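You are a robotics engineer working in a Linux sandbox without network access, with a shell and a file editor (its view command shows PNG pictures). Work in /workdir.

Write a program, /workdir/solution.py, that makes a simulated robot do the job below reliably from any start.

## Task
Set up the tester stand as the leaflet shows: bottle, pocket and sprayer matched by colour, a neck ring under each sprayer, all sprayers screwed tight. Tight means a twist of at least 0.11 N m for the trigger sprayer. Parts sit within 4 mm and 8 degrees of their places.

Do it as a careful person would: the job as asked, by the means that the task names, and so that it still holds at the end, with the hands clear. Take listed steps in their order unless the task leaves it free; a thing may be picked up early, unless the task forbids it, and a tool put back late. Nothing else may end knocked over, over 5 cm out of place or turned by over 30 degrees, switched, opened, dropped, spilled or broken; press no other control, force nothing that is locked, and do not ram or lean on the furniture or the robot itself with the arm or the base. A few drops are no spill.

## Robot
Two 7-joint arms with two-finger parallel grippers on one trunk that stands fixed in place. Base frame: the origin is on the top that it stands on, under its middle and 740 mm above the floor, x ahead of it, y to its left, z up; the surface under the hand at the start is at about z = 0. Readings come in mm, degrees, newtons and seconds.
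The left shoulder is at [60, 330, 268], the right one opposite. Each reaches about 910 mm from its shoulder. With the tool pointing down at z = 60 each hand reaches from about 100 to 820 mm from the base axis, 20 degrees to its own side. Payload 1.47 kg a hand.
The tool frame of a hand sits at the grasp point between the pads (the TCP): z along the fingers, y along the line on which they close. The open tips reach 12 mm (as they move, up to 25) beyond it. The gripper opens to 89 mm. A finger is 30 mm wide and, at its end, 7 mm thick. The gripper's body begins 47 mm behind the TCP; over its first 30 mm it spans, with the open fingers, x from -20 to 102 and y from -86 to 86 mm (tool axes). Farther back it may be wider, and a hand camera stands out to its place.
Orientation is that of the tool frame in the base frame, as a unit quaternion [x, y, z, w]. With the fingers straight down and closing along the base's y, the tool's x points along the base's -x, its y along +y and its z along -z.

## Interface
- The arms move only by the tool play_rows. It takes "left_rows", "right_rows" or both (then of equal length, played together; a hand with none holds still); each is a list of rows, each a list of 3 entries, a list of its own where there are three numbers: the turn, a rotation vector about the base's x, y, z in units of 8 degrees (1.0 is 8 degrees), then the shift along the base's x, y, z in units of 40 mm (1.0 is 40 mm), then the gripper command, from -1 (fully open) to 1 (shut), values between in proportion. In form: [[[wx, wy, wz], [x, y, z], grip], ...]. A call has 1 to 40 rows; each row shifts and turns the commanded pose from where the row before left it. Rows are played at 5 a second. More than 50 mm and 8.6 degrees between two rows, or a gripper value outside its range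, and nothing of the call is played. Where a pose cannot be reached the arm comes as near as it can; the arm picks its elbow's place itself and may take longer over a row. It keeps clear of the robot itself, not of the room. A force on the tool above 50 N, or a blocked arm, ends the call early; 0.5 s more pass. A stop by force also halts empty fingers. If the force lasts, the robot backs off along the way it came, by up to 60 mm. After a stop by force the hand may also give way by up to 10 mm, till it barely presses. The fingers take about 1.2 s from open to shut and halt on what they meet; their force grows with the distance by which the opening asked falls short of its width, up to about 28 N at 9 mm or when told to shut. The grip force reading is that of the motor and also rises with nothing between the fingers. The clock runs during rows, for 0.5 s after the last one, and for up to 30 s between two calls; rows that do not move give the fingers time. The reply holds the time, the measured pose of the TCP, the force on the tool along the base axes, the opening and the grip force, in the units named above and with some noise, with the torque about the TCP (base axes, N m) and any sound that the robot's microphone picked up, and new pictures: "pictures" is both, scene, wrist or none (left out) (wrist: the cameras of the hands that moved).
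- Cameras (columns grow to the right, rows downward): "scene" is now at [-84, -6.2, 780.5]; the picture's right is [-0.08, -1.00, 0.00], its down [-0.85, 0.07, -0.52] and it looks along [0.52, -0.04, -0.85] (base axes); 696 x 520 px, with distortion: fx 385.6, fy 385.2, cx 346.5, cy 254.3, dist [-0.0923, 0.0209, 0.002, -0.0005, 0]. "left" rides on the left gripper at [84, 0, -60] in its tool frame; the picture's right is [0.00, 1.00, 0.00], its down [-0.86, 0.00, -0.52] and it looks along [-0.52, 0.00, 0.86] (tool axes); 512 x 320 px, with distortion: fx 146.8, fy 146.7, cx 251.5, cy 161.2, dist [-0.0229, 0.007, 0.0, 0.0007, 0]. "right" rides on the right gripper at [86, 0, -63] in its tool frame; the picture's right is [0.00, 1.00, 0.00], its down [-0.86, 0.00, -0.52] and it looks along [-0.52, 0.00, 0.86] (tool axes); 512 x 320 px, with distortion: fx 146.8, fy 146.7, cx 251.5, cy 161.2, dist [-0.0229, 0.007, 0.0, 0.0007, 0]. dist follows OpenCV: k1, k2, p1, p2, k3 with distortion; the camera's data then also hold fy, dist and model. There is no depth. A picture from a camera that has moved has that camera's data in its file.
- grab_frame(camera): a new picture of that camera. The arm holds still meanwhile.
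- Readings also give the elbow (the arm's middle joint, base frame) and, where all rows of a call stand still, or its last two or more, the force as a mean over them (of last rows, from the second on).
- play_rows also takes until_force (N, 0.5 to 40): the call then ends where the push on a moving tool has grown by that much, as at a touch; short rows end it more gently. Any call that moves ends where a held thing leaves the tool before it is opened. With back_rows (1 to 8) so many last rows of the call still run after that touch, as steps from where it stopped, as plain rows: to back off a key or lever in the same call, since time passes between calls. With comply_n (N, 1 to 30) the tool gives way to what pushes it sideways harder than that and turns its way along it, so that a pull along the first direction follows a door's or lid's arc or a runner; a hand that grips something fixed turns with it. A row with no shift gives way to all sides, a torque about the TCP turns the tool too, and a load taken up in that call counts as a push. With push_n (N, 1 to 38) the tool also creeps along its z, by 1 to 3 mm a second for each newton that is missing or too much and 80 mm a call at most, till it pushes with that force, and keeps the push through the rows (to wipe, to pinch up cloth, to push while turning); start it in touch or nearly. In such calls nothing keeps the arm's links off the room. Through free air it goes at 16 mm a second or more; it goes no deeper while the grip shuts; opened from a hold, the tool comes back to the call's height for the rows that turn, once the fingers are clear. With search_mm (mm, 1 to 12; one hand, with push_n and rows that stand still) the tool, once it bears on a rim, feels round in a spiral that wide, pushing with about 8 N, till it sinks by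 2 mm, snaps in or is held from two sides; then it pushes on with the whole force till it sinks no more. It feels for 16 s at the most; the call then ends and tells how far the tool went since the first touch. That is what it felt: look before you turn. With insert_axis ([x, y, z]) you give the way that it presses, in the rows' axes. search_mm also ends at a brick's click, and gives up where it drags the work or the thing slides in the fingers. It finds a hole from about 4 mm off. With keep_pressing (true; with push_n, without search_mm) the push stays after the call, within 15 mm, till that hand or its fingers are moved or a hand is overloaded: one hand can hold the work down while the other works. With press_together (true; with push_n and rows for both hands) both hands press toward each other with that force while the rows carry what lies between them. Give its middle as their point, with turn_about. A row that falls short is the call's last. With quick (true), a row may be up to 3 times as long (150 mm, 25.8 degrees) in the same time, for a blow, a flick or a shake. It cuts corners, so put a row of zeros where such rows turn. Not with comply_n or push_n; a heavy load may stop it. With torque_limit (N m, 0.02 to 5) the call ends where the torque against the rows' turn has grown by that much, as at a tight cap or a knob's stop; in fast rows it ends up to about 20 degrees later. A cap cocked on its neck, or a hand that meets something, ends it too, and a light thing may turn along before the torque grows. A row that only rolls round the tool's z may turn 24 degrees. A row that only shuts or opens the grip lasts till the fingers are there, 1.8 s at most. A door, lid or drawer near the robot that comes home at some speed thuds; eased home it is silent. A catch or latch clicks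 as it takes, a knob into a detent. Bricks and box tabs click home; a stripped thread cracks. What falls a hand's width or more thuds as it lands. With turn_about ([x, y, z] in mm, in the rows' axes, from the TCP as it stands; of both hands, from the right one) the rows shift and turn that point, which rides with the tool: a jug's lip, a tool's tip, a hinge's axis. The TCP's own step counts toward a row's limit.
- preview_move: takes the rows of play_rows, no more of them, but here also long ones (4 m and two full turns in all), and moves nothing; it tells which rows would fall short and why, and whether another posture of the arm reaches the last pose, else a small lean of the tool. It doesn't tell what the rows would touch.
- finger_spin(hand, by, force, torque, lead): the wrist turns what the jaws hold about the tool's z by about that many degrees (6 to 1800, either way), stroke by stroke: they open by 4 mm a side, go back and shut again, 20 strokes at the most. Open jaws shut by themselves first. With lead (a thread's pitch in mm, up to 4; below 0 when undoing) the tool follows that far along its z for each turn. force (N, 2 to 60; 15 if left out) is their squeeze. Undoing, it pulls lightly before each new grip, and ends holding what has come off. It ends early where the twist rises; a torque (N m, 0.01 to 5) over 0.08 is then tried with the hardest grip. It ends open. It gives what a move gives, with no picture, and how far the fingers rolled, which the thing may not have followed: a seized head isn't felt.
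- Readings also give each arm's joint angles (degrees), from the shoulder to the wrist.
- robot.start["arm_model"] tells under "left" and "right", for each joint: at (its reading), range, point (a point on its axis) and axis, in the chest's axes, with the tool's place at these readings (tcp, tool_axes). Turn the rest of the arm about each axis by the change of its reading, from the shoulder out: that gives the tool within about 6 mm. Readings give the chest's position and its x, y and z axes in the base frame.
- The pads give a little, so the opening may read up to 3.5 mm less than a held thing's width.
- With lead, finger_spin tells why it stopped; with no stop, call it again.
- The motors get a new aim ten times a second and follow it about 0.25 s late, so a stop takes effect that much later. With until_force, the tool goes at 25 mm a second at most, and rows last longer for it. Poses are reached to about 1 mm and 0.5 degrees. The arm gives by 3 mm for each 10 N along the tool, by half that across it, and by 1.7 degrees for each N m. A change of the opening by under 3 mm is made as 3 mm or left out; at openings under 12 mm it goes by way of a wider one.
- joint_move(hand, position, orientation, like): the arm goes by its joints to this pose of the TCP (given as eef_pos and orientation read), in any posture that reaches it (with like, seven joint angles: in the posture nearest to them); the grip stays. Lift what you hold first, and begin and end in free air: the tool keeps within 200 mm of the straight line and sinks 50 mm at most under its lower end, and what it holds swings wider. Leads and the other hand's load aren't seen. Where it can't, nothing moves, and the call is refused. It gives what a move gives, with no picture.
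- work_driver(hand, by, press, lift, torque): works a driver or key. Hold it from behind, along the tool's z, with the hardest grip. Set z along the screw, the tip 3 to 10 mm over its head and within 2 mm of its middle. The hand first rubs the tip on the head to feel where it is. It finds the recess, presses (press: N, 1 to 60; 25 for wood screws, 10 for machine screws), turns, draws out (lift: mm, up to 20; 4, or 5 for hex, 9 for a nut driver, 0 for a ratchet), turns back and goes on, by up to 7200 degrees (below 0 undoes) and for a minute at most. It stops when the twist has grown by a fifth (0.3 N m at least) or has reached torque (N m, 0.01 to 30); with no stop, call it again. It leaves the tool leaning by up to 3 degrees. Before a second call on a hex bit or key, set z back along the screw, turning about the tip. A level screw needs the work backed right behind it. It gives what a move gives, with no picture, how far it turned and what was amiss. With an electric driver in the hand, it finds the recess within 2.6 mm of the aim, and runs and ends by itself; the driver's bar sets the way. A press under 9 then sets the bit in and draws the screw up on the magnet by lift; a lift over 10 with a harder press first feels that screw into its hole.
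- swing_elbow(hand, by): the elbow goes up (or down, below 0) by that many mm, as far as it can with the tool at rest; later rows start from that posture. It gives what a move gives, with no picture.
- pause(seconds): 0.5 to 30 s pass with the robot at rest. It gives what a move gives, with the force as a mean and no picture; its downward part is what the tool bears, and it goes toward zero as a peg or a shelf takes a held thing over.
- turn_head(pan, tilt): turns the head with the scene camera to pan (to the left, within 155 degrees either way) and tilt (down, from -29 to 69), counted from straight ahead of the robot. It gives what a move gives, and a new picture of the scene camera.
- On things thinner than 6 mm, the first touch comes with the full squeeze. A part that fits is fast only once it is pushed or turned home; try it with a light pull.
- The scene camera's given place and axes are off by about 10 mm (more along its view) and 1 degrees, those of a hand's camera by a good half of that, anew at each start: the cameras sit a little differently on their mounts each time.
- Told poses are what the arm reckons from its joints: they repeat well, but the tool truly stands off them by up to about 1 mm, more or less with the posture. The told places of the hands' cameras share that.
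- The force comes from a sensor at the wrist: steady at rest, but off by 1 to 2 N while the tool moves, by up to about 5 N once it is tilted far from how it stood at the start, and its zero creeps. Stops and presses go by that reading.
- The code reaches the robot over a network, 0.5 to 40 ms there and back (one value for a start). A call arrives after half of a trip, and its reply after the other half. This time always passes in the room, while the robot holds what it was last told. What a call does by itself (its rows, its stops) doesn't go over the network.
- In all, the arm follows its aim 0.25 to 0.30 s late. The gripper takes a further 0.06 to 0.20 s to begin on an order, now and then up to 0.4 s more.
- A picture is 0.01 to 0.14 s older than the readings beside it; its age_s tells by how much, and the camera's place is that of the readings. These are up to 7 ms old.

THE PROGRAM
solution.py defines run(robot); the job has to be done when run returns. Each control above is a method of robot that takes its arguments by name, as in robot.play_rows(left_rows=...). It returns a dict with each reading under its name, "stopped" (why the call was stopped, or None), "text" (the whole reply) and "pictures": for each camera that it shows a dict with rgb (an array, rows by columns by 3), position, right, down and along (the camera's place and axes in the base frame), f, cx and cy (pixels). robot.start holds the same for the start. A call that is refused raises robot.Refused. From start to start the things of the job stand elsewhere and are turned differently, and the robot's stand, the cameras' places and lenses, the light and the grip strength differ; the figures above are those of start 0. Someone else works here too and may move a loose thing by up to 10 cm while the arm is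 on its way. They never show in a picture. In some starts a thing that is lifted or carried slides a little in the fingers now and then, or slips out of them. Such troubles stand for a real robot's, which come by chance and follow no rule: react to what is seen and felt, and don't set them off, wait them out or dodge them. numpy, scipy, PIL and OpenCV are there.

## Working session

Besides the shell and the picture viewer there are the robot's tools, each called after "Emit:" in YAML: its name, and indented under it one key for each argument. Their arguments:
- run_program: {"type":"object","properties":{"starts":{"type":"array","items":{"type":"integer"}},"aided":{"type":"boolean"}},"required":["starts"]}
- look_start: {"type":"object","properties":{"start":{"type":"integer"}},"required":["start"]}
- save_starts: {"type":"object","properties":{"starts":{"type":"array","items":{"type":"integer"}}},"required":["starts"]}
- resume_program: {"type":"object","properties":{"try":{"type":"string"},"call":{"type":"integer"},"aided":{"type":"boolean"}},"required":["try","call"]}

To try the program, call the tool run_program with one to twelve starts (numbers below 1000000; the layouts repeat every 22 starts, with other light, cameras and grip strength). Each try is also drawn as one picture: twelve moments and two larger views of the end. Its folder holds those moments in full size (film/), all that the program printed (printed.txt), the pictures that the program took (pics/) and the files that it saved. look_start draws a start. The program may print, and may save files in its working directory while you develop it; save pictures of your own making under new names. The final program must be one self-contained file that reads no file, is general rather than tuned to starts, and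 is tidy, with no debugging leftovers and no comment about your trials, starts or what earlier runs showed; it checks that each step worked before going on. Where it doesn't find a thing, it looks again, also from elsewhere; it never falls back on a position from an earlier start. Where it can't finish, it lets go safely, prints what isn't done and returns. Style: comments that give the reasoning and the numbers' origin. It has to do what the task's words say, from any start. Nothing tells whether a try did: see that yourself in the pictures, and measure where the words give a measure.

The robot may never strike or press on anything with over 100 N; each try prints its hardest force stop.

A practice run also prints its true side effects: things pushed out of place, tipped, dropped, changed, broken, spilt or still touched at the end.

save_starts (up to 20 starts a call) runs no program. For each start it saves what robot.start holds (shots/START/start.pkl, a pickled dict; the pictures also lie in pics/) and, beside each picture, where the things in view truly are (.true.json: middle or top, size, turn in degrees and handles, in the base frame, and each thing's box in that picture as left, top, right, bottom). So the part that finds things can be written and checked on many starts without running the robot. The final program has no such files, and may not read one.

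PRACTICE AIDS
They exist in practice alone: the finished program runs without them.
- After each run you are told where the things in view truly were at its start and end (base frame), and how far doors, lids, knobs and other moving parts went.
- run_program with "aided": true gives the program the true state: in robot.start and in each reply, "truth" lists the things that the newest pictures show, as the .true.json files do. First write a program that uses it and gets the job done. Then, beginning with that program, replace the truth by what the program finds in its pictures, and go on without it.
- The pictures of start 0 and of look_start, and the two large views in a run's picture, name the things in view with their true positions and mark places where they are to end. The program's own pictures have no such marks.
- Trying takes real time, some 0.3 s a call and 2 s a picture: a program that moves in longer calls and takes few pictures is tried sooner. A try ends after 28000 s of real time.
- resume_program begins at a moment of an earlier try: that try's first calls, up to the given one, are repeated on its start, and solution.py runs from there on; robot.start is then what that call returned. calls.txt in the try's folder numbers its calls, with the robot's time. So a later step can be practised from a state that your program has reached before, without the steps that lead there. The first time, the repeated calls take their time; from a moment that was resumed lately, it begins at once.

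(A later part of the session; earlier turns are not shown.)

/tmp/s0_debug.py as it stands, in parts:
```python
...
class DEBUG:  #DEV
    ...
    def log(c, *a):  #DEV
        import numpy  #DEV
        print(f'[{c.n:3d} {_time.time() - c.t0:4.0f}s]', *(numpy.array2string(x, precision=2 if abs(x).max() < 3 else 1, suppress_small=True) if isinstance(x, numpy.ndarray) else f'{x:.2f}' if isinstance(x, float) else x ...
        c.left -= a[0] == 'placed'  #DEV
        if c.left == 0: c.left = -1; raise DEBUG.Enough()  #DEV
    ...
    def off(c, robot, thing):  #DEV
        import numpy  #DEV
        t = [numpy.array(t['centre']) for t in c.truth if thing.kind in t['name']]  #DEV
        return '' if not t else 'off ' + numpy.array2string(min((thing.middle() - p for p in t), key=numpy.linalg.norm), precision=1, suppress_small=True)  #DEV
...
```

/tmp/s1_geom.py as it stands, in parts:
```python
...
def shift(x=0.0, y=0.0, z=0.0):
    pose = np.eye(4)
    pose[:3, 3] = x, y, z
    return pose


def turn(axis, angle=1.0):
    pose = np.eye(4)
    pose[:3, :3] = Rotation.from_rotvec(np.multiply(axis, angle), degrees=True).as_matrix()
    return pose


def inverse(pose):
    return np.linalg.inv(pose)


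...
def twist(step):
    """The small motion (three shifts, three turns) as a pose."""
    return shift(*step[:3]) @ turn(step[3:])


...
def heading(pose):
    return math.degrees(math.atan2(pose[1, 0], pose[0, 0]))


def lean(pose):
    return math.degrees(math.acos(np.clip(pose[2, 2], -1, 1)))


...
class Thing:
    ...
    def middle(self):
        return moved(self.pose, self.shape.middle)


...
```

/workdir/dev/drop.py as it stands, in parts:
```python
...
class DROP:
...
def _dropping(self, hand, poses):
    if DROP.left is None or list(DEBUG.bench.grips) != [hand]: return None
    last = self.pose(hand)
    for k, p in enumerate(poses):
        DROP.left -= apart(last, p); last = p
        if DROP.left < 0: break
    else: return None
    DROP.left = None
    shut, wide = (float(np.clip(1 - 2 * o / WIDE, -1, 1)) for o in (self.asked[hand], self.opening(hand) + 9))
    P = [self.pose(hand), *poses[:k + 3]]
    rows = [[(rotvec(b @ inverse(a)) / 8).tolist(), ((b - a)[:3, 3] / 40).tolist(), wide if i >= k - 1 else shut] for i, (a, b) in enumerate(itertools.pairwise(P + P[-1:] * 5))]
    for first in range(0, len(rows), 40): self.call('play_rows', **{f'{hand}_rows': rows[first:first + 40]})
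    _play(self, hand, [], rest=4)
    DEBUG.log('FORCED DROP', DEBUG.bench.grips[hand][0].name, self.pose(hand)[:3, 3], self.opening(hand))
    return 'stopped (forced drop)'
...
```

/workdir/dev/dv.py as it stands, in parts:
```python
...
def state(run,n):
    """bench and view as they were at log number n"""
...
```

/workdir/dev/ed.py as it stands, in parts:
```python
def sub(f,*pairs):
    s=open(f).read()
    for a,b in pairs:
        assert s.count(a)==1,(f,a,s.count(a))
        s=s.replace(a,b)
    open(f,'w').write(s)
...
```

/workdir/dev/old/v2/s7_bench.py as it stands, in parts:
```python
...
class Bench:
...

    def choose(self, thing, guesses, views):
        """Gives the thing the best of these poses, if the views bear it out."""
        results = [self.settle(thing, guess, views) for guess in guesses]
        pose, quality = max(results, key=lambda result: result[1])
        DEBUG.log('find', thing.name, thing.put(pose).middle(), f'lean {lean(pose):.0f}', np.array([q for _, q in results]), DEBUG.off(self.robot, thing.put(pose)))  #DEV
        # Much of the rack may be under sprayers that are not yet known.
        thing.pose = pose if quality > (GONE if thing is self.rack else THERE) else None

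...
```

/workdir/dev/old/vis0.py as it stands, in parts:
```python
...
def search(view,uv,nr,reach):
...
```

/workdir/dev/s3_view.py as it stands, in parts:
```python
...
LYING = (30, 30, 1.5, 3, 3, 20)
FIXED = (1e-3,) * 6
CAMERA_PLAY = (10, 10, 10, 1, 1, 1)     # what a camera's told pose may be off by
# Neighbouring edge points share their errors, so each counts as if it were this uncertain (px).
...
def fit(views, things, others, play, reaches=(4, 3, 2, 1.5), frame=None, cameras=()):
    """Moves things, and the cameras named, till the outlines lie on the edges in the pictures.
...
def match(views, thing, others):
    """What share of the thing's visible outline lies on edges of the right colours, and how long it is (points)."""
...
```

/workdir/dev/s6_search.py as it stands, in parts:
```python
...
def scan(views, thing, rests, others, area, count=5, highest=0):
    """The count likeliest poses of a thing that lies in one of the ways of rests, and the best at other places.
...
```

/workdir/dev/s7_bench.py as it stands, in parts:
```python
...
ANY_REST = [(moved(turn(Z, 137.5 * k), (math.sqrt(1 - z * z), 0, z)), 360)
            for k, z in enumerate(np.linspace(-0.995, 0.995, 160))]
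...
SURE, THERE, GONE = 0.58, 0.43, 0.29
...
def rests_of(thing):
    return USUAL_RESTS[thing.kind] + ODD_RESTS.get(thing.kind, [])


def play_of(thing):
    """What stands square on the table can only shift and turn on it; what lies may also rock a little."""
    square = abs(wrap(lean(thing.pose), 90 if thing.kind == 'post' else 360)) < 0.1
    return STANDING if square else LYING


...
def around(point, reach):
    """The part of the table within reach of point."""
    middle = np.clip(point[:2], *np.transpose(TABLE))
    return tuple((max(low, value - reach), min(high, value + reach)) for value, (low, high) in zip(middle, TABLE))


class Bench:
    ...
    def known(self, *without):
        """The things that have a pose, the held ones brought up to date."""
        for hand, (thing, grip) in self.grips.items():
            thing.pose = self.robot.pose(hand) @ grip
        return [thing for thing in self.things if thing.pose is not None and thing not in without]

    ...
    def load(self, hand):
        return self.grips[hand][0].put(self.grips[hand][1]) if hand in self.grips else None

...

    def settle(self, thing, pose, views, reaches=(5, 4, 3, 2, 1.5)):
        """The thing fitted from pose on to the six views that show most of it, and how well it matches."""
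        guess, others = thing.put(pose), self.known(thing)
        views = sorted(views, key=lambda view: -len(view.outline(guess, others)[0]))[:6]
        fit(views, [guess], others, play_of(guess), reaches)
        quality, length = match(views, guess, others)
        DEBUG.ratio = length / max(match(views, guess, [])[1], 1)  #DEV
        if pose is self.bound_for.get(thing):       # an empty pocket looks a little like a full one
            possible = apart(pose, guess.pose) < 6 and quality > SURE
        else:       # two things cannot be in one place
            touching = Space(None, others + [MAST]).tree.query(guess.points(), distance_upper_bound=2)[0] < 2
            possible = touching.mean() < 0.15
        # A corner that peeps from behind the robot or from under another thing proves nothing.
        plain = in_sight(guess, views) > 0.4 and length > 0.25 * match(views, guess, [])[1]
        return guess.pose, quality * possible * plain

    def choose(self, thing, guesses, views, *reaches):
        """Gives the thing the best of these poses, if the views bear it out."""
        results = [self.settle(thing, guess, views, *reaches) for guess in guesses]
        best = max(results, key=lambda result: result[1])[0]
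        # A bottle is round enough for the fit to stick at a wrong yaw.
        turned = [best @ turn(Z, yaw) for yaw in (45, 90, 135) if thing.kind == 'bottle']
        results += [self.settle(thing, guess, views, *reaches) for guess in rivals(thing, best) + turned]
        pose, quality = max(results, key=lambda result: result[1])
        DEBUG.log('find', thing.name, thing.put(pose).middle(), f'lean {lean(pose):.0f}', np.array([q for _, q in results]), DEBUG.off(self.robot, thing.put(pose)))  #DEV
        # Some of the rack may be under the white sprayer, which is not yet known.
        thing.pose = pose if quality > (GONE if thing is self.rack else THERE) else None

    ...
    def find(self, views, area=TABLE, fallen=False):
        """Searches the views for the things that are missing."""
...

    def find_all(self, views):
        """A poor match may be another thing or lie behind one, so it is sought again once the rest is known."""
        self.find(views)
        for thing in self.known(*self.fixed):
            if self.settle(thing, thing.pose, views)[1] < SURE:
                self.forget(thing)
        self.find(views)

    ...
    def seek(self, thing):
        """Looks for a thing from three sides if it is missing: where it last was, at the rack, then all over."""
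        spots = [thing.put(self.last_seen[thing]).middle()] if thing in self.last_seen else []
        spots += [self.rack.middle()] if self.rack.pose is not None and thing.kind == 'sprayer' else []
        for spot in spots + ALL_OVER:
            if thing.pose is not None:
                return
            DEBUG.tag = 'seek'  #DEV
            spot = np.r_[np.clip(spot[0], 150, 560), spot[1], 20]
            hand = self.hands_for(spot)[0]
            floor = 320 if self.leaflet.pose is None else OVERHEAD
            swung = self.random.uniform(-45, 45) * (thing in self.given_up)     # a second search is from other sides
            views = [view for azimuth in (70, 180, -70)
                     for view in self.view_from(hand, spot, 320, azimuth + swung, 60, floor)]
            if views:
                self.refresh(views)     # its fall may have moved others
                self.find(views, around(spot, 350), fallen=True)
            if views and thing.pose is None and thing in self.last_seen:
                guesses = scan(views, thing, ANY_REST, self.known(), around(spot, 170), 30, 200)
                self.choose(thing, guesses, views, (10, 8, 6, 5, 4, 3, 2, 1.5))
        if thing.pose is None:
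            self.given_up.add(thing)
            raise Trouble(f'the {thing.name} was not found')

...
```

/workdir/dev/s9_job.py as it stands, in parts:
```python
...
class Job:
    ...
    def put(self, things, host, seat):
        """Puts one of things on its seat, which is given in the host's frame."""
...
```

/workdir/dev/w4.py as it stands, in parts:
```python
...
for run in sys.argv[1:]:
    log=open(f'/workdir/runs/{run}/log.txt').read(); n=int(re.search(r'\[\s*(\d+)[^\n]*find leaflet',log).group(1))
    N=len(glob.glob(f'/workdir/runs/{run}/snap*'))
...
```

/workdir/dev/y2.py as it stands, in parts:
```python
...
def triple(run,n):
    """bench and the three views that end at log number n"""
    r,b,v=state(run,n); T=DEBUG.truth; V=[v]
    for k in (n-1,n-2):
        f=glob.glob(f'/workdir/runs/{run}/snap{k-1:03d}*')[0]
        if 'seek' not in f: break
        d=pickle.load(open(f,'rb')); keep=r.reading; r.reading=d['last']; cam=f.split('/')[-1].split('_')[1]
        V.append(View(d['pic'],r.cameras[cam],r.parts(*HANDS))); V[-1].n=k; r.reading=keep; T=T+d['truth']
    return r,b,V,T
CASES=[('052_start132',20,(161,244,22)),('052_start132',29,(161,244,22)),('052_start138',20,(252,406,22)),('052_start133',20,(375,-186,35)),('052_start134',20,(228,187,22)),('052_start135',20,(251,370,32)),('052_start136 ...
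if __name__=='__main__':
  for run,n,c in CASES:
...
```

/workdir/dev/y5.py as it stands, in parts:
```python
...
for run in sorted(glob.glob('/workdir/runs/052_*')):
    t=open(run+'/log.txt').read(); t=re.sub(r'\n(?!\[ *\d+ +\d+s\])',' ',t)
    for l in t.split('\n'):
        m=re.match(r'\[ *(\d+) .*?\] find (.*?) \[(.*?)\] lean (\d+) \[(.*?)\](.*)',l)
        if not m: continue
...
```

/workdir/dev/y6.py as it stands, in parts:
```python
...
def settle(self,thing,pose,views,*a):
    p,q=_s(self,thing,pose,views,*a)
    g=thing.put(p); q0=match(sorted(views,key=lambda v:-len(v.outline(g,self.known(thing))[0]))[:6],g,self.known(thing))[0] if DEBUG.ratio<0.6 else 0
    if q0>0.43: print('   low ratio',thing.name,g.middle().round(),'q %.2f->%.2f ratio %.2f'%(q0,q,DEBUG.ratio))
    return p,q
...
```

View /workdir/dev/tmp_w.png

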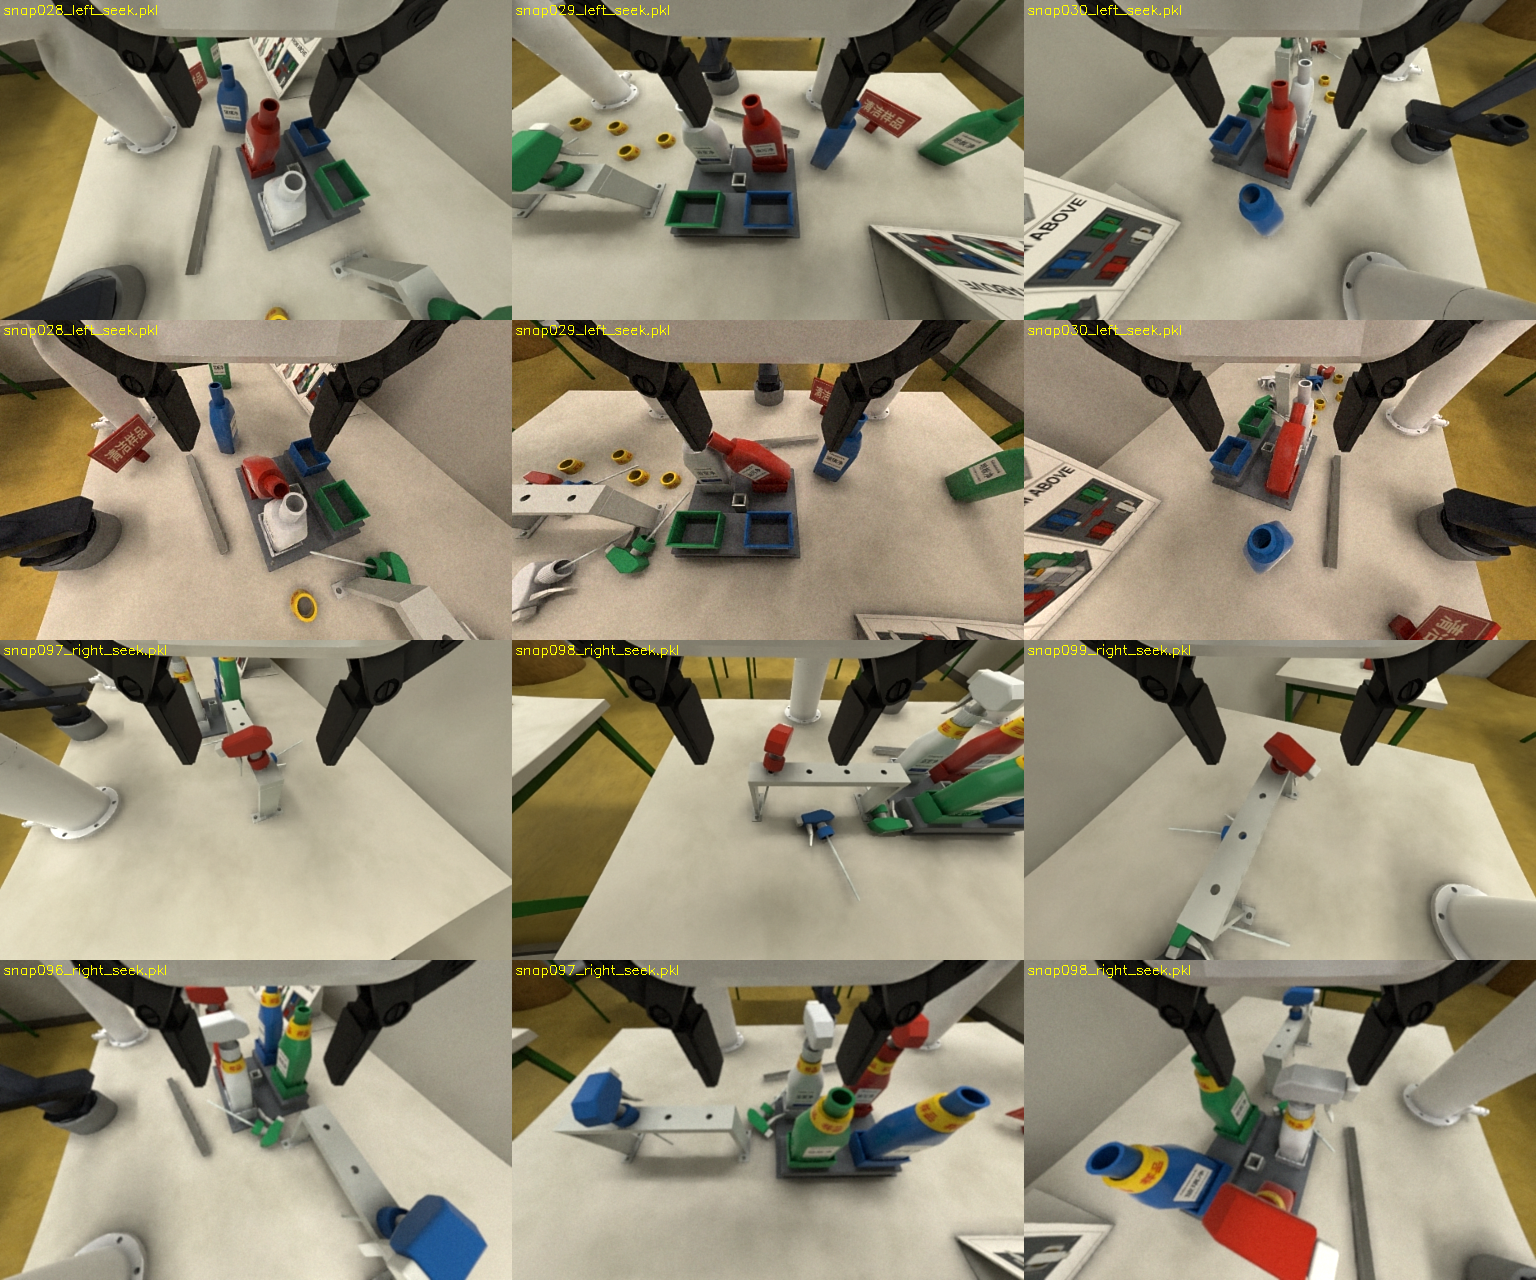

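```bash
cd /workdir/dev; cat > y7.py <<'EOF'
from dv import *
import sys
DEBUG.save=False; DEBUG.log=classmethod(lambda c,*a: None)
CASES=[('053_start138',31,'red bottle',(297,148,105),9),('053_start133',31,'red bottle',(342,-26,87),44),('053_start132',100,'red sprayer',(427,-441,101),24),('053_start139',99,'green sprayer',(337,-153,38),108)]
def setup(run,n,name):
    r,b,v=state(run,n); V=[]
    for k in (n-2,n-1,n):
        r2,_,v=state(run,k); v.camera=r.cameras[v.cam]; V.append(v)
    t=next(t for t in b.things if t.name==name); t.pose=None
    return r,b,t,V
if __name__=='__main__':
  for run,n,name,c,tilt in CASES[int(sys.argv[1])::2]:
    r,b,t,V=setup(run,n,name); t0=time.time()
    spot=np.array(c,float)
    g1=scan(V,t,rests_of(t),b.known(),around(spot,350),10); 
    g2=scan(V,t,ANY_REST,b.known(),around(spot,170),30,200)
    R=[b.settle(t,g,V) for g in g1]+[b.settle(t,g,V,(10,8,6,5,4,3,2,1.5)) for g in g2]
    pickle.dump((g1,g2,R),open(f'/tmp/y7_{run}.pkl','wb'))
    print(run,name,'%.0f s'%(time.time()-t0))
    for g,(p,q) in zip(g1+g2,R): print('   ',t.put(g).middle()-c,'%.0f'%lean(g),'->',t.put(p).middle()-c,'%.0f'%lean(p),'%.2f'%q)
EOF
(python y7.py 0 > /tmp/y7a.txt 2>&1 &) ; python y7.py 1 > /tmp/y7b.txt 2>&1; sleep 100; cat /tmp/y7a.txt /tmp/y7b.txt | cut -c1-90
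```

```text
053_start138 red bottle 49 s
    [ 50.  106.  -83.5] 90 -> [ 49.7  95.8 -83.6] 90 0.04
    [ 62.  130.  -83.5] 90 -> [ 66.6 127.4 -83.6] 89 0.02
    [ 42.   94.  -83.5] 90 -> [ 44.6  90.  -83.3] 91 0.04
    [ 54.  126.  -83.5] 90 -> [ 54.7 113.1 -83.8] 90 0.04
    [ 58.  134.  -83.5] 90 -> [ 61.5 128.  -83.8] 89 0.02
    [ 46.   98.  -83.5] 90 -> [ 48.9  98.3 -83.7] 90 0.03
    [ 50.  102.  -83.5] 90 -> [ 48.9  99.2 -83.8] 90 0.03
    [ 54.  110.  -83.5] 90 -> [ 52.3 109.5 -83.6] 89 0.01
    [ 66.  126.  -83.5] 90 -> [ 66.5 127.3 -83.6] 89 0.03
    [ 18.   30.  -25.2] 0 -> [ 18.2  23.7 -25.3] 0 0.28
    [-122.   -26.   -83.5] 90 -> [-126.8  -26.9  -83.5] 91 0.03
    [-30.  -26.  -73.4] 90 -> [-31.6 -26.8 -73.2] 90 0.04
    [  82.  -178.   -73.4] 90 -> [  74.4 -171.7  -73.8] 91 0.04
    [14.  30.  13.6] 55 -> [ 9.3 27.2 11.3] 56 0.08
    [14.  30.  13.6] 55 -> [14.8 28.3 13.8] 55 0.13
    [ 6.  30.   2.7] 129 -> [11.  33.   0.1] 127 0.16
    [ 22.   46.  -21.4] 100 -> [ 17.9  39.9 -21.6] 104 0.24
    [14.  38.   7.1] 43 -> [16.1 35.1  7.1] 43 0.10
    [ 30.   54.  -23.2] 120 -> [ 26.7  43.5 -23.2] 123 0.23
    [14. 22. 17.] 52 -> [13.9 20.  15.3] 57 0.14
    [ 22.   38.  -23.2] 120 -> [ 24.4  43.5 -21.7] 126 0.22
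    [ 22.   46.  -19.3] 109 -> [ 20.2  41.3 -17.3] 120 0.25
    [22.  30.   4.3] 48 -> [12.  30.3  4.2] 41 0.10
    [ 22.   54.  -15.5] 112 -> [ 16.   49.3 -13.6] 113 0.20
    [ 30.   54.  -15.5] 112 -> [ 18.9  49.8 -15. ] 115 0.21
    [14. 22. 17.] 52 -> [10.2 22.6 14.1] 49 0.12
    [14.  30.   6.8] 44 -> [12.9 19.7  8.3] 38 0.18
    [-10.  -10.   29.7] 56 -> [-10.4  -7.2  29. ] 55 0.22
    [22.  46.  -5.2] 106 -> [28.3 43.9 -4.6] 110 0.22
    [ 22.   38.  -19.3] 109 -> [ 22.1  37.4 -18.8] 113 0.23
    [22.  46.   5.2] 116 -> [14.4 41.8  3.7] 116 0.19
    [22. 46. -9.] 134 -> [14.1 45.3 -9.9] 135 0.15
    [14.  22.  10.4] 138 -> [17.2 20.5  8.3] 135 0.19
    [14.  30.  -3.6] 123 -> [21.5 28.5 -5.9] 124 0.22
    [ 6.  14.  11.6] 59 -> [ 2.9  1.1 10.2] 56 0.24
    [ 30.   54.  -15.9] 126 -> [ 20.5  45.  -17.2] 125 0.23
    [22.  38.  -7.5] 94 -> [28.2 44.9 -6. ] 104 0.22
    [ 30.   54.  -12.4] 130 -> [ 17.2  45.8 -13.5] 130 0.13
    [22.  30.  10.4] 138 -> [23.8 26.5 11.2] 139 0.12
    [14.  38.  -4.9] 100 -> [19.5 41.  -5.2] 103 0.18
    [14. 14. 17.] 52 -> [ 7.1 14.  14.7] 55 0.18
    [ 6.  22.  -4.5] 122 -> [10.2 33.6 -3.4] 124 0.19
    [22.  46.  -8.2] 135 -> [19.8 44.2 -8.6] 135 0.12
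    [-90.  -18.  -17.9] 72 -> [-99.6 -25.5 -17.3] 71 0.03
    [  6.  -58.  100.9] 57 -> [  4.2 -62.8  99.6] 52 0.04
    [ 54. 134. -74.] 92 -> [ 52.8 152.2 -73.6] 94 0.02
053_start132 red sprayer 74 s
    [ 30.  234.  -83.7] 92 -> [ 32.  235.4 -84.2] 91 0.06
    [-102.   186.   -83.7] 92 -> [-100.   188.1  -83.6] 92 0.01
    [ 30.  230.  -83.7] 92 -> [ 29.  229.5 -84. ] 92 0.05
    [ 26.  238.  -83.7] 92 -> [ 27.3 241.2 -84.1] 94 0.06
    [-106.   190.   -83.7] 92 -> [-104.   188.8  -83.4] 91 0.01
    [-26.  -66.  -83.7] 92 -> [-22.  -65.2 -83.6] 92 0.02
    [-30.  -66.  -83.7] 92 -> [-23.6 -63.8 -83.4] 94 0.02
    [-22.  -70.  -83.7] 92 -> [-20.8 -60.7 -83.7] 92 0.00
    [-10.  266.  -83.7] 92 -> [ -7.  262.9 -83.4] 91 0.00
    [ 30.  226.  -83.7] 92 -> [ 33.7 225.5 -83.8] 93 0.05
    [ -58.  -174.   -83.7] 92 -> [ -62.4 -179.9  -83.6] 92 0.00
    [-190.   -42.   -83.7] 92 -> [-182.9  -41.8  -83.6] 93 0.01
    [  34.  -158.   -83.7] 92 -> [  31.8 -169.4  -83.6] 92 0.02
    [22.  22.  94.2] 124 -> [26.3 15.6 94.5] 127 0.19
    [-58.   62.   96.1] 122 -> [-57.9  56.9  94.9] 124 0.19
    [-42.  -10.   15.1] 34 -> [-25.1 -15.9   8.6] 29 0.36
    [22.  30.  94.2] 124 -> [24.5 37.  90.9] 126 0.17
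    [ 14.   14.  103.2] 136 -> [ 16.   12.9 103.7] 140 0.17
    [-50.   46.  111.1] 143 -> [-47.6  51.3 111.3] 140 0.20
    [  6.   -2.  104.9] 141 -> [ 10.7  -0.9 105.5] 143 0.17
    [-42.   54.  100.9] 134 -> [-39.4  53.1 103.2] 137 0.23
    [-34.  -18.   15.1] 34 -> [-24.2 -13.7   7.9] 27 0.36
    [-58. -18.  43.] 55 -> [-47.3 -19.2  41.8] 54 0.14
    [ 14.    6.  103.2] 136 -> [ 18.1   6.  103.5] 138 0.18
    [ 14.   22.  103.2] 136 -> [ 19.2  21.1 102.9] 139 0.22
    [-50.  -10.   15.1] 34 -> [-47.1  -7.5  12.9] 32 0.23
    [-58.   46.  111.1] 143 -> [-59.1  45.2 113.5] 139 0.16
    [-34.   70.  104.7] 126 -> [-34.5  67.4 102.6] 127 0.28
    [-10.   38.  124.6] 157 -> [-19.3  50.  123.1] 152 0.24
    [  6.   -2.  104.9] 141 -> [  8.8   0.5 106.5] 147 0.18
    [-50.   70.   96.1] 122 -> [-50.2  70.5  91.7] 115 0.20
    [  6.  -50.   35.4] 70 -> [  6.  -46.4  33. ] 69 0.21
    [-34.   54.  100.9] 134 -> [-34.5  57.7 100.9] 135 0.20
    [14.  30.  95.5] 131 -> [17.7 25.9 98.5] 135 0.19
    [-50.  -18.   25.2] 43 -> [-48.2  -6.9  23.3] 39 0.15
    [-50. -34.  27.] 55 -> [-32.8 -39.8  24.8] 55 0.27
    [ -2.   46.  113.2] 139 -> [-13.3  54.  113.3] 142 0.24
    [-58.    6.    6.1] 27 -> [-49.9  -6.4   4.4] 28 0.20
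    [14.  38.  95.5] 131 -> [13.3 41.8 95.4] 127 0.19
    [-50.   54.  100.9] 134 -> [-50.6  54.4  99.3] 132 0.17
    [  6.  -50.   49.8] 85 -> [  2.6 -54.3  51.6] 85 0.18
    [-66.   14.   29.6] 58 -> [-68.4  19.4  33.6] 62 0.18
    [-58.   14.   22.9] 54 -> [-63.4  18.5  22.4] 57 0.16
    [-66.  166.  -59.4] 96 -> [-55.3 169.2 -59.3] 100 0.00
    [-26. -74. -89.] 85 -> [-22.7 -72.4 -88.5] 88 0.02
    [ -66.  -170.   -87.7] 82 -> [ -76.1 -161.2  -87.6] 83 0.01
053_start133 red bottle 48 s
    [-30.    6.  -55.4] 90 -> [-23.8   7.  -55.3] 90 0.16
    [-38.  -22.  -55.4] 90 -> [-36.9 -23.3 -55.2] 90 0.01
    [-34.    2.  -55.4] 90 -> [-31.2  -0.3 -55.4] 91 0.07
    [-6.   6.  -7.2] 0 -> [-3.9  4.1 -7.2] 0 0.22
    [-30.   14.  -55.4] 90 -> [-31.6   6.1 -55.7] 88 0.14
    [-30.   34.  -55.4] 90 -> [-33.1  26.3 -55.6] 88 0.06
    [-38.  -26.  -55.4] 90 -> [-36.3 -27.  -55.5] 90 0.03
    [-38.    6.  -55.4] 90 -> [-43.    2.4 -55.4] 88 0.05
    [-22.  -46.  -55.4] 90 -> [-22.2 -39.5 -55. ] 89 0.00
    [-38.    6.  -55.4] 90 -> [-39.2   0.3 -55.6] 89 0.04
    [ -98.  -170.   -65.5] 90 -> [-102.3 -173.7  -65.5] 90 0.00
    [-142.   -86.   -65.5] 90 -> [-142.2  -87.4  -65.5] 90 0.00
    [-70.  130.  -65.5] 90 -> [-70.2 130.5 -65.5] 91 0.00
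    [-26.  -10.   -1.2] 141 -> [-20.4 -17.8  -1.7] 137 0.15
    [-18.   -2.   -1.5] 50 -> [-18.5  -7.7  -1.2] 55 0.17
    [-18.   -2.    6.9] 57 -> [-19.7 -11.8   5.2] 54 0.12
    [-18.    6.  -16.7] 124 -> [-11.8  -1.9 -17.1] 119 0.15
    [ -2.  -18.   33.2] 145 -> [  0.5 -24.5  33.2] 150 0.07
    [-26.  -10.    2.7] 148 -> [-17.6 -16.1   2.6] 148 0.09
    [-18.  -26.   16.5] 144 -> [-10.1 -26.   16.4] 143 0.14
    [-42.  -18.  -21.3] 136 -> [-40.4 -26.1 -22.2] 133 0.26
    [-18.   -2.    3.7] 45 -> [-21.  -12.1   3.2] 43 0.13
    [-26.  -26.    1.2] 145 -> [-12.8 -20.    2.2] 151 0.12
    [-34.  -18.   -3.6] 138 -> [-21.2 -19.   -4.5] 138 0.12
    [-26.  -10.   -1.2] 141 -> [-19.2 -18.   -1.7] 141 0.12
    [-26.   -2.  -12.3] 45 -> [-30.8 -14.7 -13. ] 44 0.09
    [-34.  -10.  -17.5] 50 -> [-38.9 -23.  -17.4] 54 0.13
    [-18. -18.  14.] 140 -> [ -7.3 -18.4  14.2] 146 0.08
    [-34.  -26.   -0.4] 55 -> [-32.6 -39.1  -1.8] 59 0.08
    [ -2.  -18.   28.6] 30 -> [ -0.6 -17.1  28.8] 32 0.28
    [-10.   -2.   14.5] 50 -> [-15.   -7.1  13.1] 51 0.13
    [-18.  -26.   16.5] 144 -> [ -7.  -30.6  16.2] 151 0.09
    [-42.  -18.   -7.9] 133 -> [-45.8 -28.2  -9. ] 127 0.21
    [-34.  -10.  -21.3] 136 -> [-44.4 -21.8 -22.4] 133 0.29
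    [-26.  -18.  -13.1] 127 -> [-36.9 -31.4 -14.1] 125 0.20
    [-18.   -2.   -3.6] 138 -> [-4.7  7.2 -2.4] 129 0.31
    [-42.  -18.  -20.4] 137 -> [-45.8 -22.2 -21.2] 132 0.24
    [-26.   -2.   -9.1] 57 -> [-16.2  -5.8 -10. ] 56 0.12
    [-26. -26.  -2.] 140 -> [-12.6 -28.6  -2.9] 138 0.16
    [-34.  -26.   -0.4] 55 -> [-30.7 -30.1  -1.3] 56 0.08
    [-10.   -2.   -0.7] 124 -> [-13.2 -12.8   0.6] 125 0.12
    [-34.   -2.  -13.3] 148 -> [-45.2 -11.  -16.2] 139 0.15
    [-50.  -18.  -23.9] 133 -> [-45.7 -28.3 -24.8] 127 0.12
    [94.  38.  26.8] 120 -> [89.1 36.4 26.6] 118 0.00
    [-34.  94.  10.] 74 -> [-27.5  95.3  10.5] 77 0.05
    [102.   22.  115.7] 45 -> [103.6  21.  115.4] 42 0.00
053_start139 green sprayer 76 s
    [ -6.   -2.  -20.7] 92 -> [ -5.4  -3.5 -19.5] 93 0.46
    [  2.    6.  -20.7] 92 -> [  5.7   7.6 -20.7] 95 0.54
    [ -2.    2.  -20.7] 92 -> [  5.3   7.1 -19.6] 96 0.53
    [-10.   -6.  -20.7] 92 -> [ -5.9  -3.6 -19.6] 93 0.45
    [  6.   10.  -20.7] 92 -> [  7.1   7.4 -20.7] 91 0.50
    [ -6.   -2.  -20.7] 92 -> [ -6.9  -2.7 -20.9] 92 0.43
    [ -2.    2.  -20.7] 92 -> [ -1.1   2.1 -21.6] 95 0.42
    [-10.  -10.  -20.7] 92 -> [ -5.9  -3.9 -19.7] 92 0.45
    [  2.    6.  -20.7] 92 -> [  3.2   4.9 -20.9] 94 0.42
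    [ 26.  -98.  -20.7] 92 -> [ 28.  -98.8 -20.3] 91 0.20
    [ 90.  -26.  -20.7] 92 -> [ 90.6 -20.7 -20.2] 91 0.31
    [-330.  -146.   -20.7] 92 -> [-334.2 -155.8  -20.6] 93 0.00
    [-338.  -250.   -20.7] 92 -> [-333.9 -242.7  -20.7] 92 0.00
    [-2. -2.  0.] 106 -> [ 1.   1.6 -1.3] 107 0.71
    [ -2.   -2.  -24.7] 82 -> [  3.9   7.7 -23.1] 91 0.46
    [6. 6. 0.] 106 -> [4.3 3.4 0.2] 109 0.50
    [ -2.   6. -14.] 97 -> [  2.9   5.8 -12.6] 101 0.60
    [ 6.  -2.   8.8] 112 -> [0.9 0.4 2.7] 110 0.68
    [ -2.   -2.  -19.3] 76 -> [  1.2   2.8 -17. ] 91 0.42
    [ -2.   -2.  -15.2] 85 -> [ -1.6   0.6 -10. ] 102 0.54
    [ -2.  -10.    8.8] 112 -> [0.9 0.4 2.8] 110 0.67
    [-10.  -2. -14.] 97 -> [ 0.3  2.  -6.7] 105 0.61
    [-10.  -10.    1.7] 90 -> [-1.  -3.   3.9] 106 0.54
    [  6.  -10.   16.7] 123 -> [2.7 0.8 7.6] 114 0.55
    [-2.  -2.   3.4] 103 -> [0.6 0.4 1.3] 108 0.67
    [  6.    6.  -24.7] 82 -> [  8.4   8.1 -25.3] 86 0.48
    [-2.  -2.  -1.7] 91 -> [ 0.6  0.7 -1.2] 104 0.66
    [  6.    6.  -17.1] 87 -> [  5.2   7.3 -17.3] 87 0.49
    [ 6.   6.  -1.7] 91 -> [ 0.4  0.7 -1.4] 104 0.65
    [ -2.   -2.  -17.1] 87 -> [ -0.    2.8 -10. ] 103 0.48
    [ -2.  -10.  -19.3] 76 -> [  1.2   2.2 -18. ] 89 0.37
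    [22.  -2.  31.9] 135 -> [21.4  2.8 31. ] 132 0.46
    [-10.  -10.  -15.2] 85 -> [-1.4  0.6 -9.9] 102 0.53
    [-2.  -2.  -1.6] 93 -> [0.6 0.5 0.8] 108 0.61
    [ 6. -2. 18.] 110 -> [10.4  2.3 17.6] 113 0.51
    [ 6.  -2.  16.7] 123 -> [ 9.8  2.4 15.3] 122 0.53
    [14.  6. 18.] 110 -> [12.7  4.  17.5] 114 0.51
    [-10. -10.   0.] 106 -> [ 1.   1.6 -1.3] 107 0.70
    [-2.  -2.   1.7] 90 -> [-1.3 -4.   4.7] 105 0.51
    [-2.  -2.   0.5] 100 -> [-0.8 -0.3 -1.5] 105 0.64
    [ -2.  -10.   16.2] 120 -> [-1.4 -7.9 16.4] 121 0.43
    [-10.  -18.    8.8] 112 -> [-0.4 -3.5  8.7] 117 0.52
    [ -2.  -10.   16.3] 116 -> [ 0.4 -6.1 16.4] 119 0.46
    [ 30.  -98.  -19.3] 76 -> [ 33.  -99.2 -20.4] 81 0.18
    [ 94.  -34.  -12.4] 88 -> [ 91.  -21.6 -12.6] 88 0.32
    [118.  -34.   94.8] 137 -> [114.5 -34.7  94.8] 131 0.03
```

```bash
cd /workdir/dev; cat > y8.py <<'EOF'
from y7 import *
import s7_bench
FREE=(20,20,20,20,20,20)
s7_bench.play_of=lambda t: FREE
for run,n,name,c,tilt in CASES[:3][int(sys.argv[1])::2]:
  r,b,t,V=setup(run,n,name); g1,g2,R0=pickle.load(open(f'/tmp/y7_{run}.pkl','rb'))
  for seed in (0,1):
    t0=time.time(); R=list(R0); rng=np.random.default_rng(seed); best=0
    for it in range(120):
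        R.sort(key=lambda x:-x[1])
        pose=R[min(int(rng.exponential(3)),len(R)-1)][0]
        m=shift(*t.put(pose).middle())
        j=m@twist(rng.normal(size=6)*(8,8,8,12,12,12))@inverse(m)@pose
        p,q=b.settle(t,j,V,(10,7,5,3,2,1.5)); R.append((p,q))
        if q>best+0.02: best=q; print('  ',run,seed,it,t.put(p).middle()-c,'%.0f'%lean(p),'%.2f'%q,flush=True)
    print(run,'%.0f s'%(time.time()-t0),flush=True)
EOF
(python y8.py 0 > /tmp/y7a.txt 2>&1 &) ; python y8.py 1 > /tmp/y7b.txt 2>&1; sleep 200; cat /tmp/y7a.txt /tmp/y7b.txt | cut -c1-90
```

```text
   053_start138 0 0 [4.1 6.8 8.6] 49 0.25
   053_start138 0 13 [  9.6  12.3 -17.3] 17 0.29
   053_start138 0 24 [ 14.9   8.4 -16.6] 12 0.31
   053_start138 0 26 [  4.    4.1 -12.6] 24 0.34
   053_start138 0 30 [ 1.4  6.5 -3.4] 14 0.45
   053_start138 0 32 [ 0.7  1.  -3.8] 10 0.50
   053_start138 0 36 [-1.2 -0.3 -0. ] 10 0.62
   053_start138 0 37 [1.6 0.9 0.1] 10 0.69
   053_start138 0 52 [-0.6 -0.4 -0.1] 9 0.76
   053_start138 0 67 [-0.7 -0.5 -0.1] 9 0.78
053_start138 26 s
   053_start138 1 0 [ 24.5  45.4 -32.7] 101 0.21
   053_start138 1 1 [ 20.3  38.6 -15.2] 124 0.24
   053_start138 1 2 [ 17.5  19.9 -35.5] 12 0.35
   053_start138 1 15 [  1.5   4.4 -14.2] 10 0.41
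   053_start138 1 29 [ -0.7  -0.9 -13.4] 13 0.46
   053_start138 1 31 [-0.7 -0.3 -1.6] 9 0.68
   053_start138 1 32 [-0.6 -0.4 -0.1] 9 0.76
053_start138 25 s
   053_start132 0 0 [-35.1  68.9 106.9] 127 0.13
   053_start132 0 1 [-42.1  63.5  95.5] 125 0.22
   053_start132 0 2 [-30.2 -40.5  19.1] 49 0.31
   053_start132 0 3 [-24.7  -9.7   2.7] 24 0.40
   053_start132 0 8 [-3.  -7.6  1. ] 27 0.65
   053_start132 0 10 [-0.4  0.  -0.9] 24 0.80
053_start132 29 s
   053_start132 1 0 [-30.2 -40.4  19.1] 49 0.31
   053_start132 1 1 [-24.8 -10.6   2. ] 24 0.38
   053_start132 1 6 [-0.4 -0.1 -0.9] 24 0.79
053_start132 28 s
   053_start133 0 0 [  4.1 -13.   28.2] 31 0.32
   053_start133 0 4 [-1.2  5.6 -1.3] 125 0.41
   053_start133 0 10 [ 3.6 -8.4  7.6] 54 0.48
   053_start133 0 17 [-0.5  0.2  0.9] 44 0.81
053_start133 23 s
   053_start133 1 0 [-43.3 -25.9 -28.2] 126 0.18
   053_start133 1 1 [-42.1 -20.8 -26.3] 138 0.29
   053_start133 1 2 [-1.5  5.5 -1.5] 130 0.37
   053_start133 1 5 [-2.   3.3 -2.2] 121 0.49
053_start133 23 s
```

```bash
cd /workdir/dev; mkdir -p old/v14; cp s[0-9]_*.py old/v14/; cat ed.py; python - <<'EOF'
import re
p='s7_bench.py'; t=open(p).read()
def rep(a,b):
    global t
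    assert t.count(a)==1,a
    t=t.replace(a,b)
rep('''    def settle(self, thing, pose, views, reaches=(5, 4, 3, 2, 1.5)):
''','''    def settle(self, thing, pose, views, reaches=(5, 4, 3, 2, 1.5), play=None):
''')
rep("fit(views, [guess], others, play_of(guess), reaches)","fit(views, [guess], others, play or play_of(guess), reaches)")
rep("def choose(self, thing, guesses, views, *reaches):","def choose(self, thing, guesses, views):")
rep("results = [self.settle(thing, guess, views, *reaches) for guess in guesses]","results = [self.settle(thing, guess, views) for guess in guesses]")
rep("results += [self.settle(thing, guess, views, *reaches) for guess in rivals","results += [self.settle(thing, guess, views) for guess in rivals")
rep('''            if views and thing.pose is None and thing in self.last_seen:
                guesses = scan(views, thing, ANY_REST, self.known(), around(spot, 170), 30, 200)
                self.choose(thing, guesses, views, (10, 8, 6, 5, 4, 3, 2, 1.5))
''','''                if thing in self.last_seen:
                    self.find_leaning(thing, views, spot)
''')
rep('''    def find_all(self, views):
''','''    def find_leaning(self, thing, views, spot):
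        """What has fallen may lean on something, and then matches poorly or not at all in the known ways of lying.

        The scan tells such a pose only roughly, so the best guesses are jiggled, at times turned over, and
        fitted anew. So many tries also better a wrong guess, so the outcome has to be plainly the best.
        """
        lying = 0 if thing.pose is None else self.settle(thing, thing.pose, views)[1]
        if lying > SURE + 0.07:
            return
        settle = functools.partial(self.settle, thing, views=views, reaches=(10, 7, 5, 3, 2, 1.5), play=LEANING)
        area, middle = around(thing.middle() if lying else spot, 170), shift(*thing.shape.middle)
        results = [settle(guess) for guess in scan(views, thing, ANY_REST, self.known(thing), area, 30, 200)]
        for flip in [0, 0, 0, X, 0, 0, 0, Y, 0, 0, 0, Z] * 14:
            results.sort(key=lambda result: -result[1])
            pose = results[int(self.random.exponential(3)) % len(results)][0]
            jiggle = twist(self.random.normal(size=6) * (8, 8, 8, 12, 12, 12)) @ turn(flip * np.full(3, 180))
            results.append(settle(pose @ middle @ jiggle @ inverse(middle)))
        pose, quality = max(results, key=lambda result: result[1])
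        DEBUG.log('leaning', thing.name, thing.put(pose).middle(), f'lean {lean(pose):.0f}', quality, 'lying', float(lying), DEBUG.off(self.robot, thing.put(pose)))  #DEV
        if quality > max(SURE, lying + 0.1):
            thing.pose = pose

    def find_all(self, views):
''')
open(p,'w').write(t)
p='s3_view.py'; t=open(p).read()
rep("FIXED = (1e-3,) * 6\n","LEANING = (20,) * 6\nFIXED = (1e-3,) * 6\n")
open(p,'w').write(t)
EOF
grep -n "def turn" -A8 s1_geom.py; grep -n "def twist" -A5 s1_geom.py; grep -n "def middle" -A3 s1_geom.py; grep -n "middle" s1_geom.py
```

```text
def sub(f,*pairs):
    s=open(f).read()
    for a,b in pairs:
        assert s.count(a)==1,(f,a,s.count(a))
        s=s.replace(a,b)
    open(f,'w').write(s)
def between(f,a,b,new):
    s=open(f).read(); i=s.index(a); j=s.index(b,i) if b else len(s)
    open(f,'w').write(s[:i]+new+s[j:])
54:def turn(axis, angle=1.0):
55-    pose = np.eye(4)
56-    pose[:3, :3] = Rotation.from_rotvec(np.multiply(axis, angle), degrees=True).as_matrix()
57-    return pose
58-
59-
60-def inverse(pose):
61-    return np.linalg.inv(pose)
62-
72:def twist(step):
73-    """The small motion (three shifts, three turns) as a pose."""
74-    return shift(*step[:3]) @ turn(step[3:])
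75-
76-
77-def at(point, pose):
244:    def middle(self):
245-        return moved(self.pose, self.shape.middle)
246-
247-
191:        self.middle = (self.corners.min(0) + self.corners.max(0)) / 2
192:        self.radius = np.linalg.norm(self.corners - self.middle, axis=1).max()
213:        to_middle = self.middle - eye
214:        beyond = to_middle @ to_middle - self.radius ** 2
215:        near = np.flatnonzero(rays @ to_middle > (math.sqrt(beyond) if beyond > 0 else -np.inf))
244:    def middle(self):
245:        return moved(self.pose, self.shape.middle)
```

```bash
cd /workdir/dev; python - <<'EOF'
from ed import *
sub('s7_bench.py',("for flip in [0, 0, 0, X, 0, 0, 0, Y, 0, 0, 0, Z] * 14:","for attempt in range(160):"),
("""            jiggle = twist(self.random.normal(size=6) * (8, 8, 8, 12, 12, 12)) @ turn(flip * np.full(3, 180))
""","""            jiggle = twist(self.random.normal(size=6) * (8, 8, 8, 12, 12, 12))      # about as far as a fit reaches
            if attempt % 4 == 3:
                jiggle = jiggle @ turn((X, Y, Z)[attempt % 3], 180)
"""))
EOF
cat > y9.py <<'EOF'
# replay the first search after every drop of runs 052/053
from dv import *
import sys
DEBUG.save=False
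OUT=[]
DEBUG.log=classmethod(lambda c,*a: OUT.append(a))
jobs=[]
for run in sorted(glob.glob('/workdir/runs/05[23]_*')):
    t=open(run+'/log.txt').read(); t=re.sub(r'\n(?!\[ *\d+ +\d+s\])',' ',t); L=t.split('\n'); name=None
    for l in L:
        if m:=re.match(r'\[ *(\d+) .*?\] FORCED DROP (.*?) \[',l): name=m[2]
        elif name and (m:=re.match(r'\[ *(\d+) .*?\] find '+name+r' \[(.*?)\] lean (\d+) \[(.*?)\](.*)',l)):
            n=int(m[1]); q=max(max(map(float,x[4].split())) for k in L if (x:=re.match(r'\[ *(%d) .*?\] find '%n+name+r' \[(.*?)\] lean (\d+) \[(.*?)\](.*)',k)))
            jobs.append((run.split('/')[-1],n,name,q)); name=None
if __name__=='__main__':
  if sys.argv[1]=='list':
    print(len(jobs)); print([j for j in jobs if j[3]<0.65])
  else:
   for run,n,name,q in [j for j in jobs if j[3]<0.65][int(sys.argv[1])::2]:
    r,b,v=state(run,n); V=[]; T=[]
    for k in (n-2,n-1,n):
        f=glob.glob(f'/workdir/runs/{run}/snap{k-1:03d}*')[0]
        if 'seek' not in f: continue
        r2,_,v=state(run,k); v.camera=r.cameras[v.cam]; V.append(v); T+=DEBUG.truth
    cand=[t for t in b.things if t.name==name and t.pose is None]
    if not cand or not V: print(run,n,name,'skip'); continue
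    t=cand[0]; t0=time.time()
    d=[l for l in open(f'/workdir/runs/{run}/log.txt') if 'FORCED DROP '+name in l and int(l[1:4])<=n][-1]
    spot=np.array(list(map(float,re.search(r'DROP .*? \[(.*?)\]',d)[1].split()))); spot[2]=20
    OUT.clear(); b.find(V,around(spot,350),fallen=True); before=t.pose
    b.find_leaning(t,V,spot)
    C=[(x['centre'],x['tilt']) for x in T if t.kind in x['name']]
    def e(p):
        if p is None: return 'None'
        if not C: return 'no truth %s'%t.put(p).middle()
        c,tl=min(C,key=lambda c:np.linalg.norm(t.put(p).middle()-c[0])); return 'off %.1f lean %.0f/%.0f'%(np.linalg.norm(t.put(p).middle()-c),lean(p),tl)
    print(run,n,name,'q %.2f'%q,'| flat',e(before),'| now',e(t.pose),[(round(o[4],2),round(o[6],2)) for o in OUT if o[0]=='leaning'],'%.0f s'%(time.time()-t0),flush=True)
EOF
python y9.py list
```

```text
95
[('052_start132', 20, 'white bottle', 0.4), ('052_start133', 20, 'white bottle', 0.42), ('052_start134', 20, 'white bottle', 0.43), ('052_start135', 20, 'white bottle', 0.54), ('052_start136', 20, 'white bottle', 0.43), ('052_start136', 191, 'green bottle', 0.02), ('052_start137', 20, 'white bottle', 0.32), ('052_start137', 320, 'green sprayer', 0.01), ('052_start138', 20, 'white bottle', 0.41), ('052_start138', 59, 'blue bottle', 0.18), ('053_start132', 100, 'red sprayer', 0.4), ('053_start133', 31, 'red bottle', 0.49), ('053_start135', 75, 'white sprayer', 0.5), ('053_start138', 31, 'red bottle', 0.31), ('053_start139', 47, 'blue bottle', 0.64), ('053_start139', 66, 'ring', 0.64), ('053_start139', 99, 'green sprayer', 0.54), ('053_start140', 29, 'red bottle', 0.48), ('053_start140', 90, 'red sprayer', 0.0), ('053_start140', 136, 'green sprayer', 0.54), ('053_start141', 72, 'green sprayer', 0.3)]
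```

```bash
cd /workdir/dev; (python y9.py 0 > /tmp/y7a.txt 2>&1 &) ; timeout 570 python y9.py 1 > /tmp/y7b.txt 2>&1; cat /tmp/y7a.txt /tmp/y7b.txt
```

```text
052_start132 20 white bottle q 0.40 | flat off 0.4 lean 90/90 | now off 0.4 lean 90/90 [] 5 s
052_start134 20 white bottle q 0.43 | flat off 0.7 lean 91/90 | now off 0.7 lean 91/90 [] 5 s
052_start136 20 white bottle q 0.43 | flat off 1.0 lean 90/90 | now off 1.0 lean 90/90 [] 5 s
052_start137 20 white bottle q 0.32 | flat off 1.2 lean 90/90 | now off 1.2 lean 90/90 [] 5 s
052_start138 20 white bottle q 0.41 | flat off 0.9 lean 91/90 | now off 0.9 lean 91/90 [] 5 s
053_start132 100 red sprayer q 0.40 | flat None | now off 1.0 lean 24/24 [(np.float64(0.8), 0.0)] 120 s
053_start135 75 white sprayer q 0.50 | flat off 46.8 lean 0/0 | now off 46.8 lean 0/0 [(np.float64(0.4), 0.28)] 71 s
053_start139 47 blue bottle q 0.64 | flat off 0.3 lean 0/0 | now off 0.3 lean 0/0 [(np.float64(0.65), 0.63)] 80 s
053_start139 99 green sprayer q 0.54 | flat off 22.3 lean 95/108 | now off 1.0 lean 110/108 [(np.float64(0.74), 0.54)] 125 s
053_start140 90 red sprayer q 0.00 | flat None | now None [(np.float64(0.0), 0.0)] 141 s
052_start133 20 white bottle q 0.42 | flat off 1.3 lean 101/103 | now off 1.3 lean 101/103 [] 6 s
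052_start135 20 white bottle q 0.54 | flat off 0.9 lean 89/90 | now off 0.9 lean 89/90 [] 5 s
052_start136 191 green bottle q 0.02 | flat None | now None [(np.float64(0.43), 0.0)] 80 s
052_start137 320 green sprayer q 0.01 | flat None | now None [(np.float64(0.0), 0.0)] 119 s
052_start138 59 blue bottle q 0.18 | flat None | now off 0.5 lean 27/27 [(np.float64(0.75), 0.0)] 87 s
053_start133 31 red bottle q 0.49 | flat None | now off 1.2 lean 44/44 [(np.float64(0.83), 0.0)] 91 s
053_start138 31 red bottle q 0.31 | flat None | now None [(np.float64(0.57), 0.0)] 89 s
```

```bash
cd /workdir/dev; sleep 120; tail -2 /tmp/y7a.txt; cat > y8.py <<'EOF'
from y7 import *
import s7_bench
FREE=(20,)*6
mode=sys.argv[1]
for run,n,name,c,tilt in CASES[:2]:
  r,b,t,V=setup(run,n,name); g1,g2,R0=pickle.load(open(f'/tmp/y7_{run}.pkl','rb'))
  st=functools.partial(b.settle,t,views=V,reaches=(10,7,5,3,2,1.5),play=FREE)
  R0=[st(g) for g in g2]; m=shift(*t.shape.middle)
  for seed in range(6):
    t0=time.time(); R=list(R0); rng=np.random.default_rng(seed); hit=None
    for it in range(160):
        R.sort(key=lambda x:-x[1])
        pose=R[int(rng.exponential(3))%len(R)][0]
        j=twist(rng.normal(size=6)*(8,8,8,12,12,12))
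        if mode=='a' and it%4==3: j=j@turn((X,Y,Z)[it%3],180)
        if mode=='b' and it%3==2: j=j@[turn(X,180),turn(Z,rng.uniform(0,360))][it%2]
        p,q=st(pose@m@j@inverse(m)); R.append((p,q))
        if q>0.7: hit=it; break
    p,q=max(R,key=lambda x:x[1]); print(mode,run,seed,hit,t.put(p).middle()-c,'%.0f'%lean(p),'%.0f'%heading(p),'%.2f'%q,flush=True)
EOF
(python y8.py a > /tmp/y8a.txt 2>&1 &) ; timeout 440 python y8.py b > /tmp/y8b.txt 2>&1; cat /tmp/y8a.txt /tmp/y8b.txt
```

```text
053_start140 90 red sprayer q 0.00 | flat None | now None [(np.float64(0.0), 0.0)] 141 s
053_start141 72 green sprayer q 0.30 | flat None | now off 0.8 lean 179/180 [(np.float64(0.72), 0.0)] 118 s
a 053_start138 0 91 [-0.4 -0.3 -0.2] 9 -177 0.75
a 053_start138 1 97 [-0.4 -0.3 -0.1] 9 1 0.76
a 053_start138 2 63 [-0.3 -0.2 -0.1] 9 3 0.76
a 053_start138 3 None [  2.3  11.4 -52. ] 169 -165 0.57
a 053_start138 4 43 [-0.5 -0.4 -0.1] 9 179 0.76
a 053_start138 5 None [  2.   11.6 -52. ] 169 15 0.57
a 053_start133 0 32 [-0.7  0.2  0.9] 44 -1 0.82
a 053_start133 1 7 [-0.6  0.2  0.9] 44 179 0.81
a 053_start133 2 13 [-0.6  0.1  0.9] 44 -1 0.82
a 053_start133 3 18 [-0.6  0.1  0.9] 44 179 0.82
a 053_start133 4 15 [-0.7  0.2  0.9] 44 -1 0.82
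a 053_start133 5 15 [-0.6  0.2  0.9] 44 179 0.82
b 053_start138 0 None [  2.1  11.5 -51.8] 169 16 0.57
b 053_start138 1 None [  2.6  11.4 -52.8] 169 14 0.57
b 053_start138 2 None [  2.2  11.5 -52.7] 169 -165 0.55
b 053_start138 3 None [  2.2  11.2 -51.7] 169 16 0.57
b 053_start138 4 None [  3.1  11.2 -50.7] 169 18 0.56
b 053_start138 5 None [  1.9  11.7 -52.1] 169 15 0.56
b 053_start133 0 7 [-0.5  0.1  0.9] 44 179 0.81
b 053_start133 1 2 [-0.7  0.2  0.8] 44 -1 0.82
b 053_start133 2 2 [-0.7  0.2  0.9] 44 -1 0.82
b 053_start133 3 8 [-0.6  0.2  0.9] 44 -1 0.82
b 053_start133 4 8 [-0.8  0.2  0.9] 44 -1 0.82
b 053_start133 5 2 [-1.9  0.3  0.8] 44 -6 0.75
```

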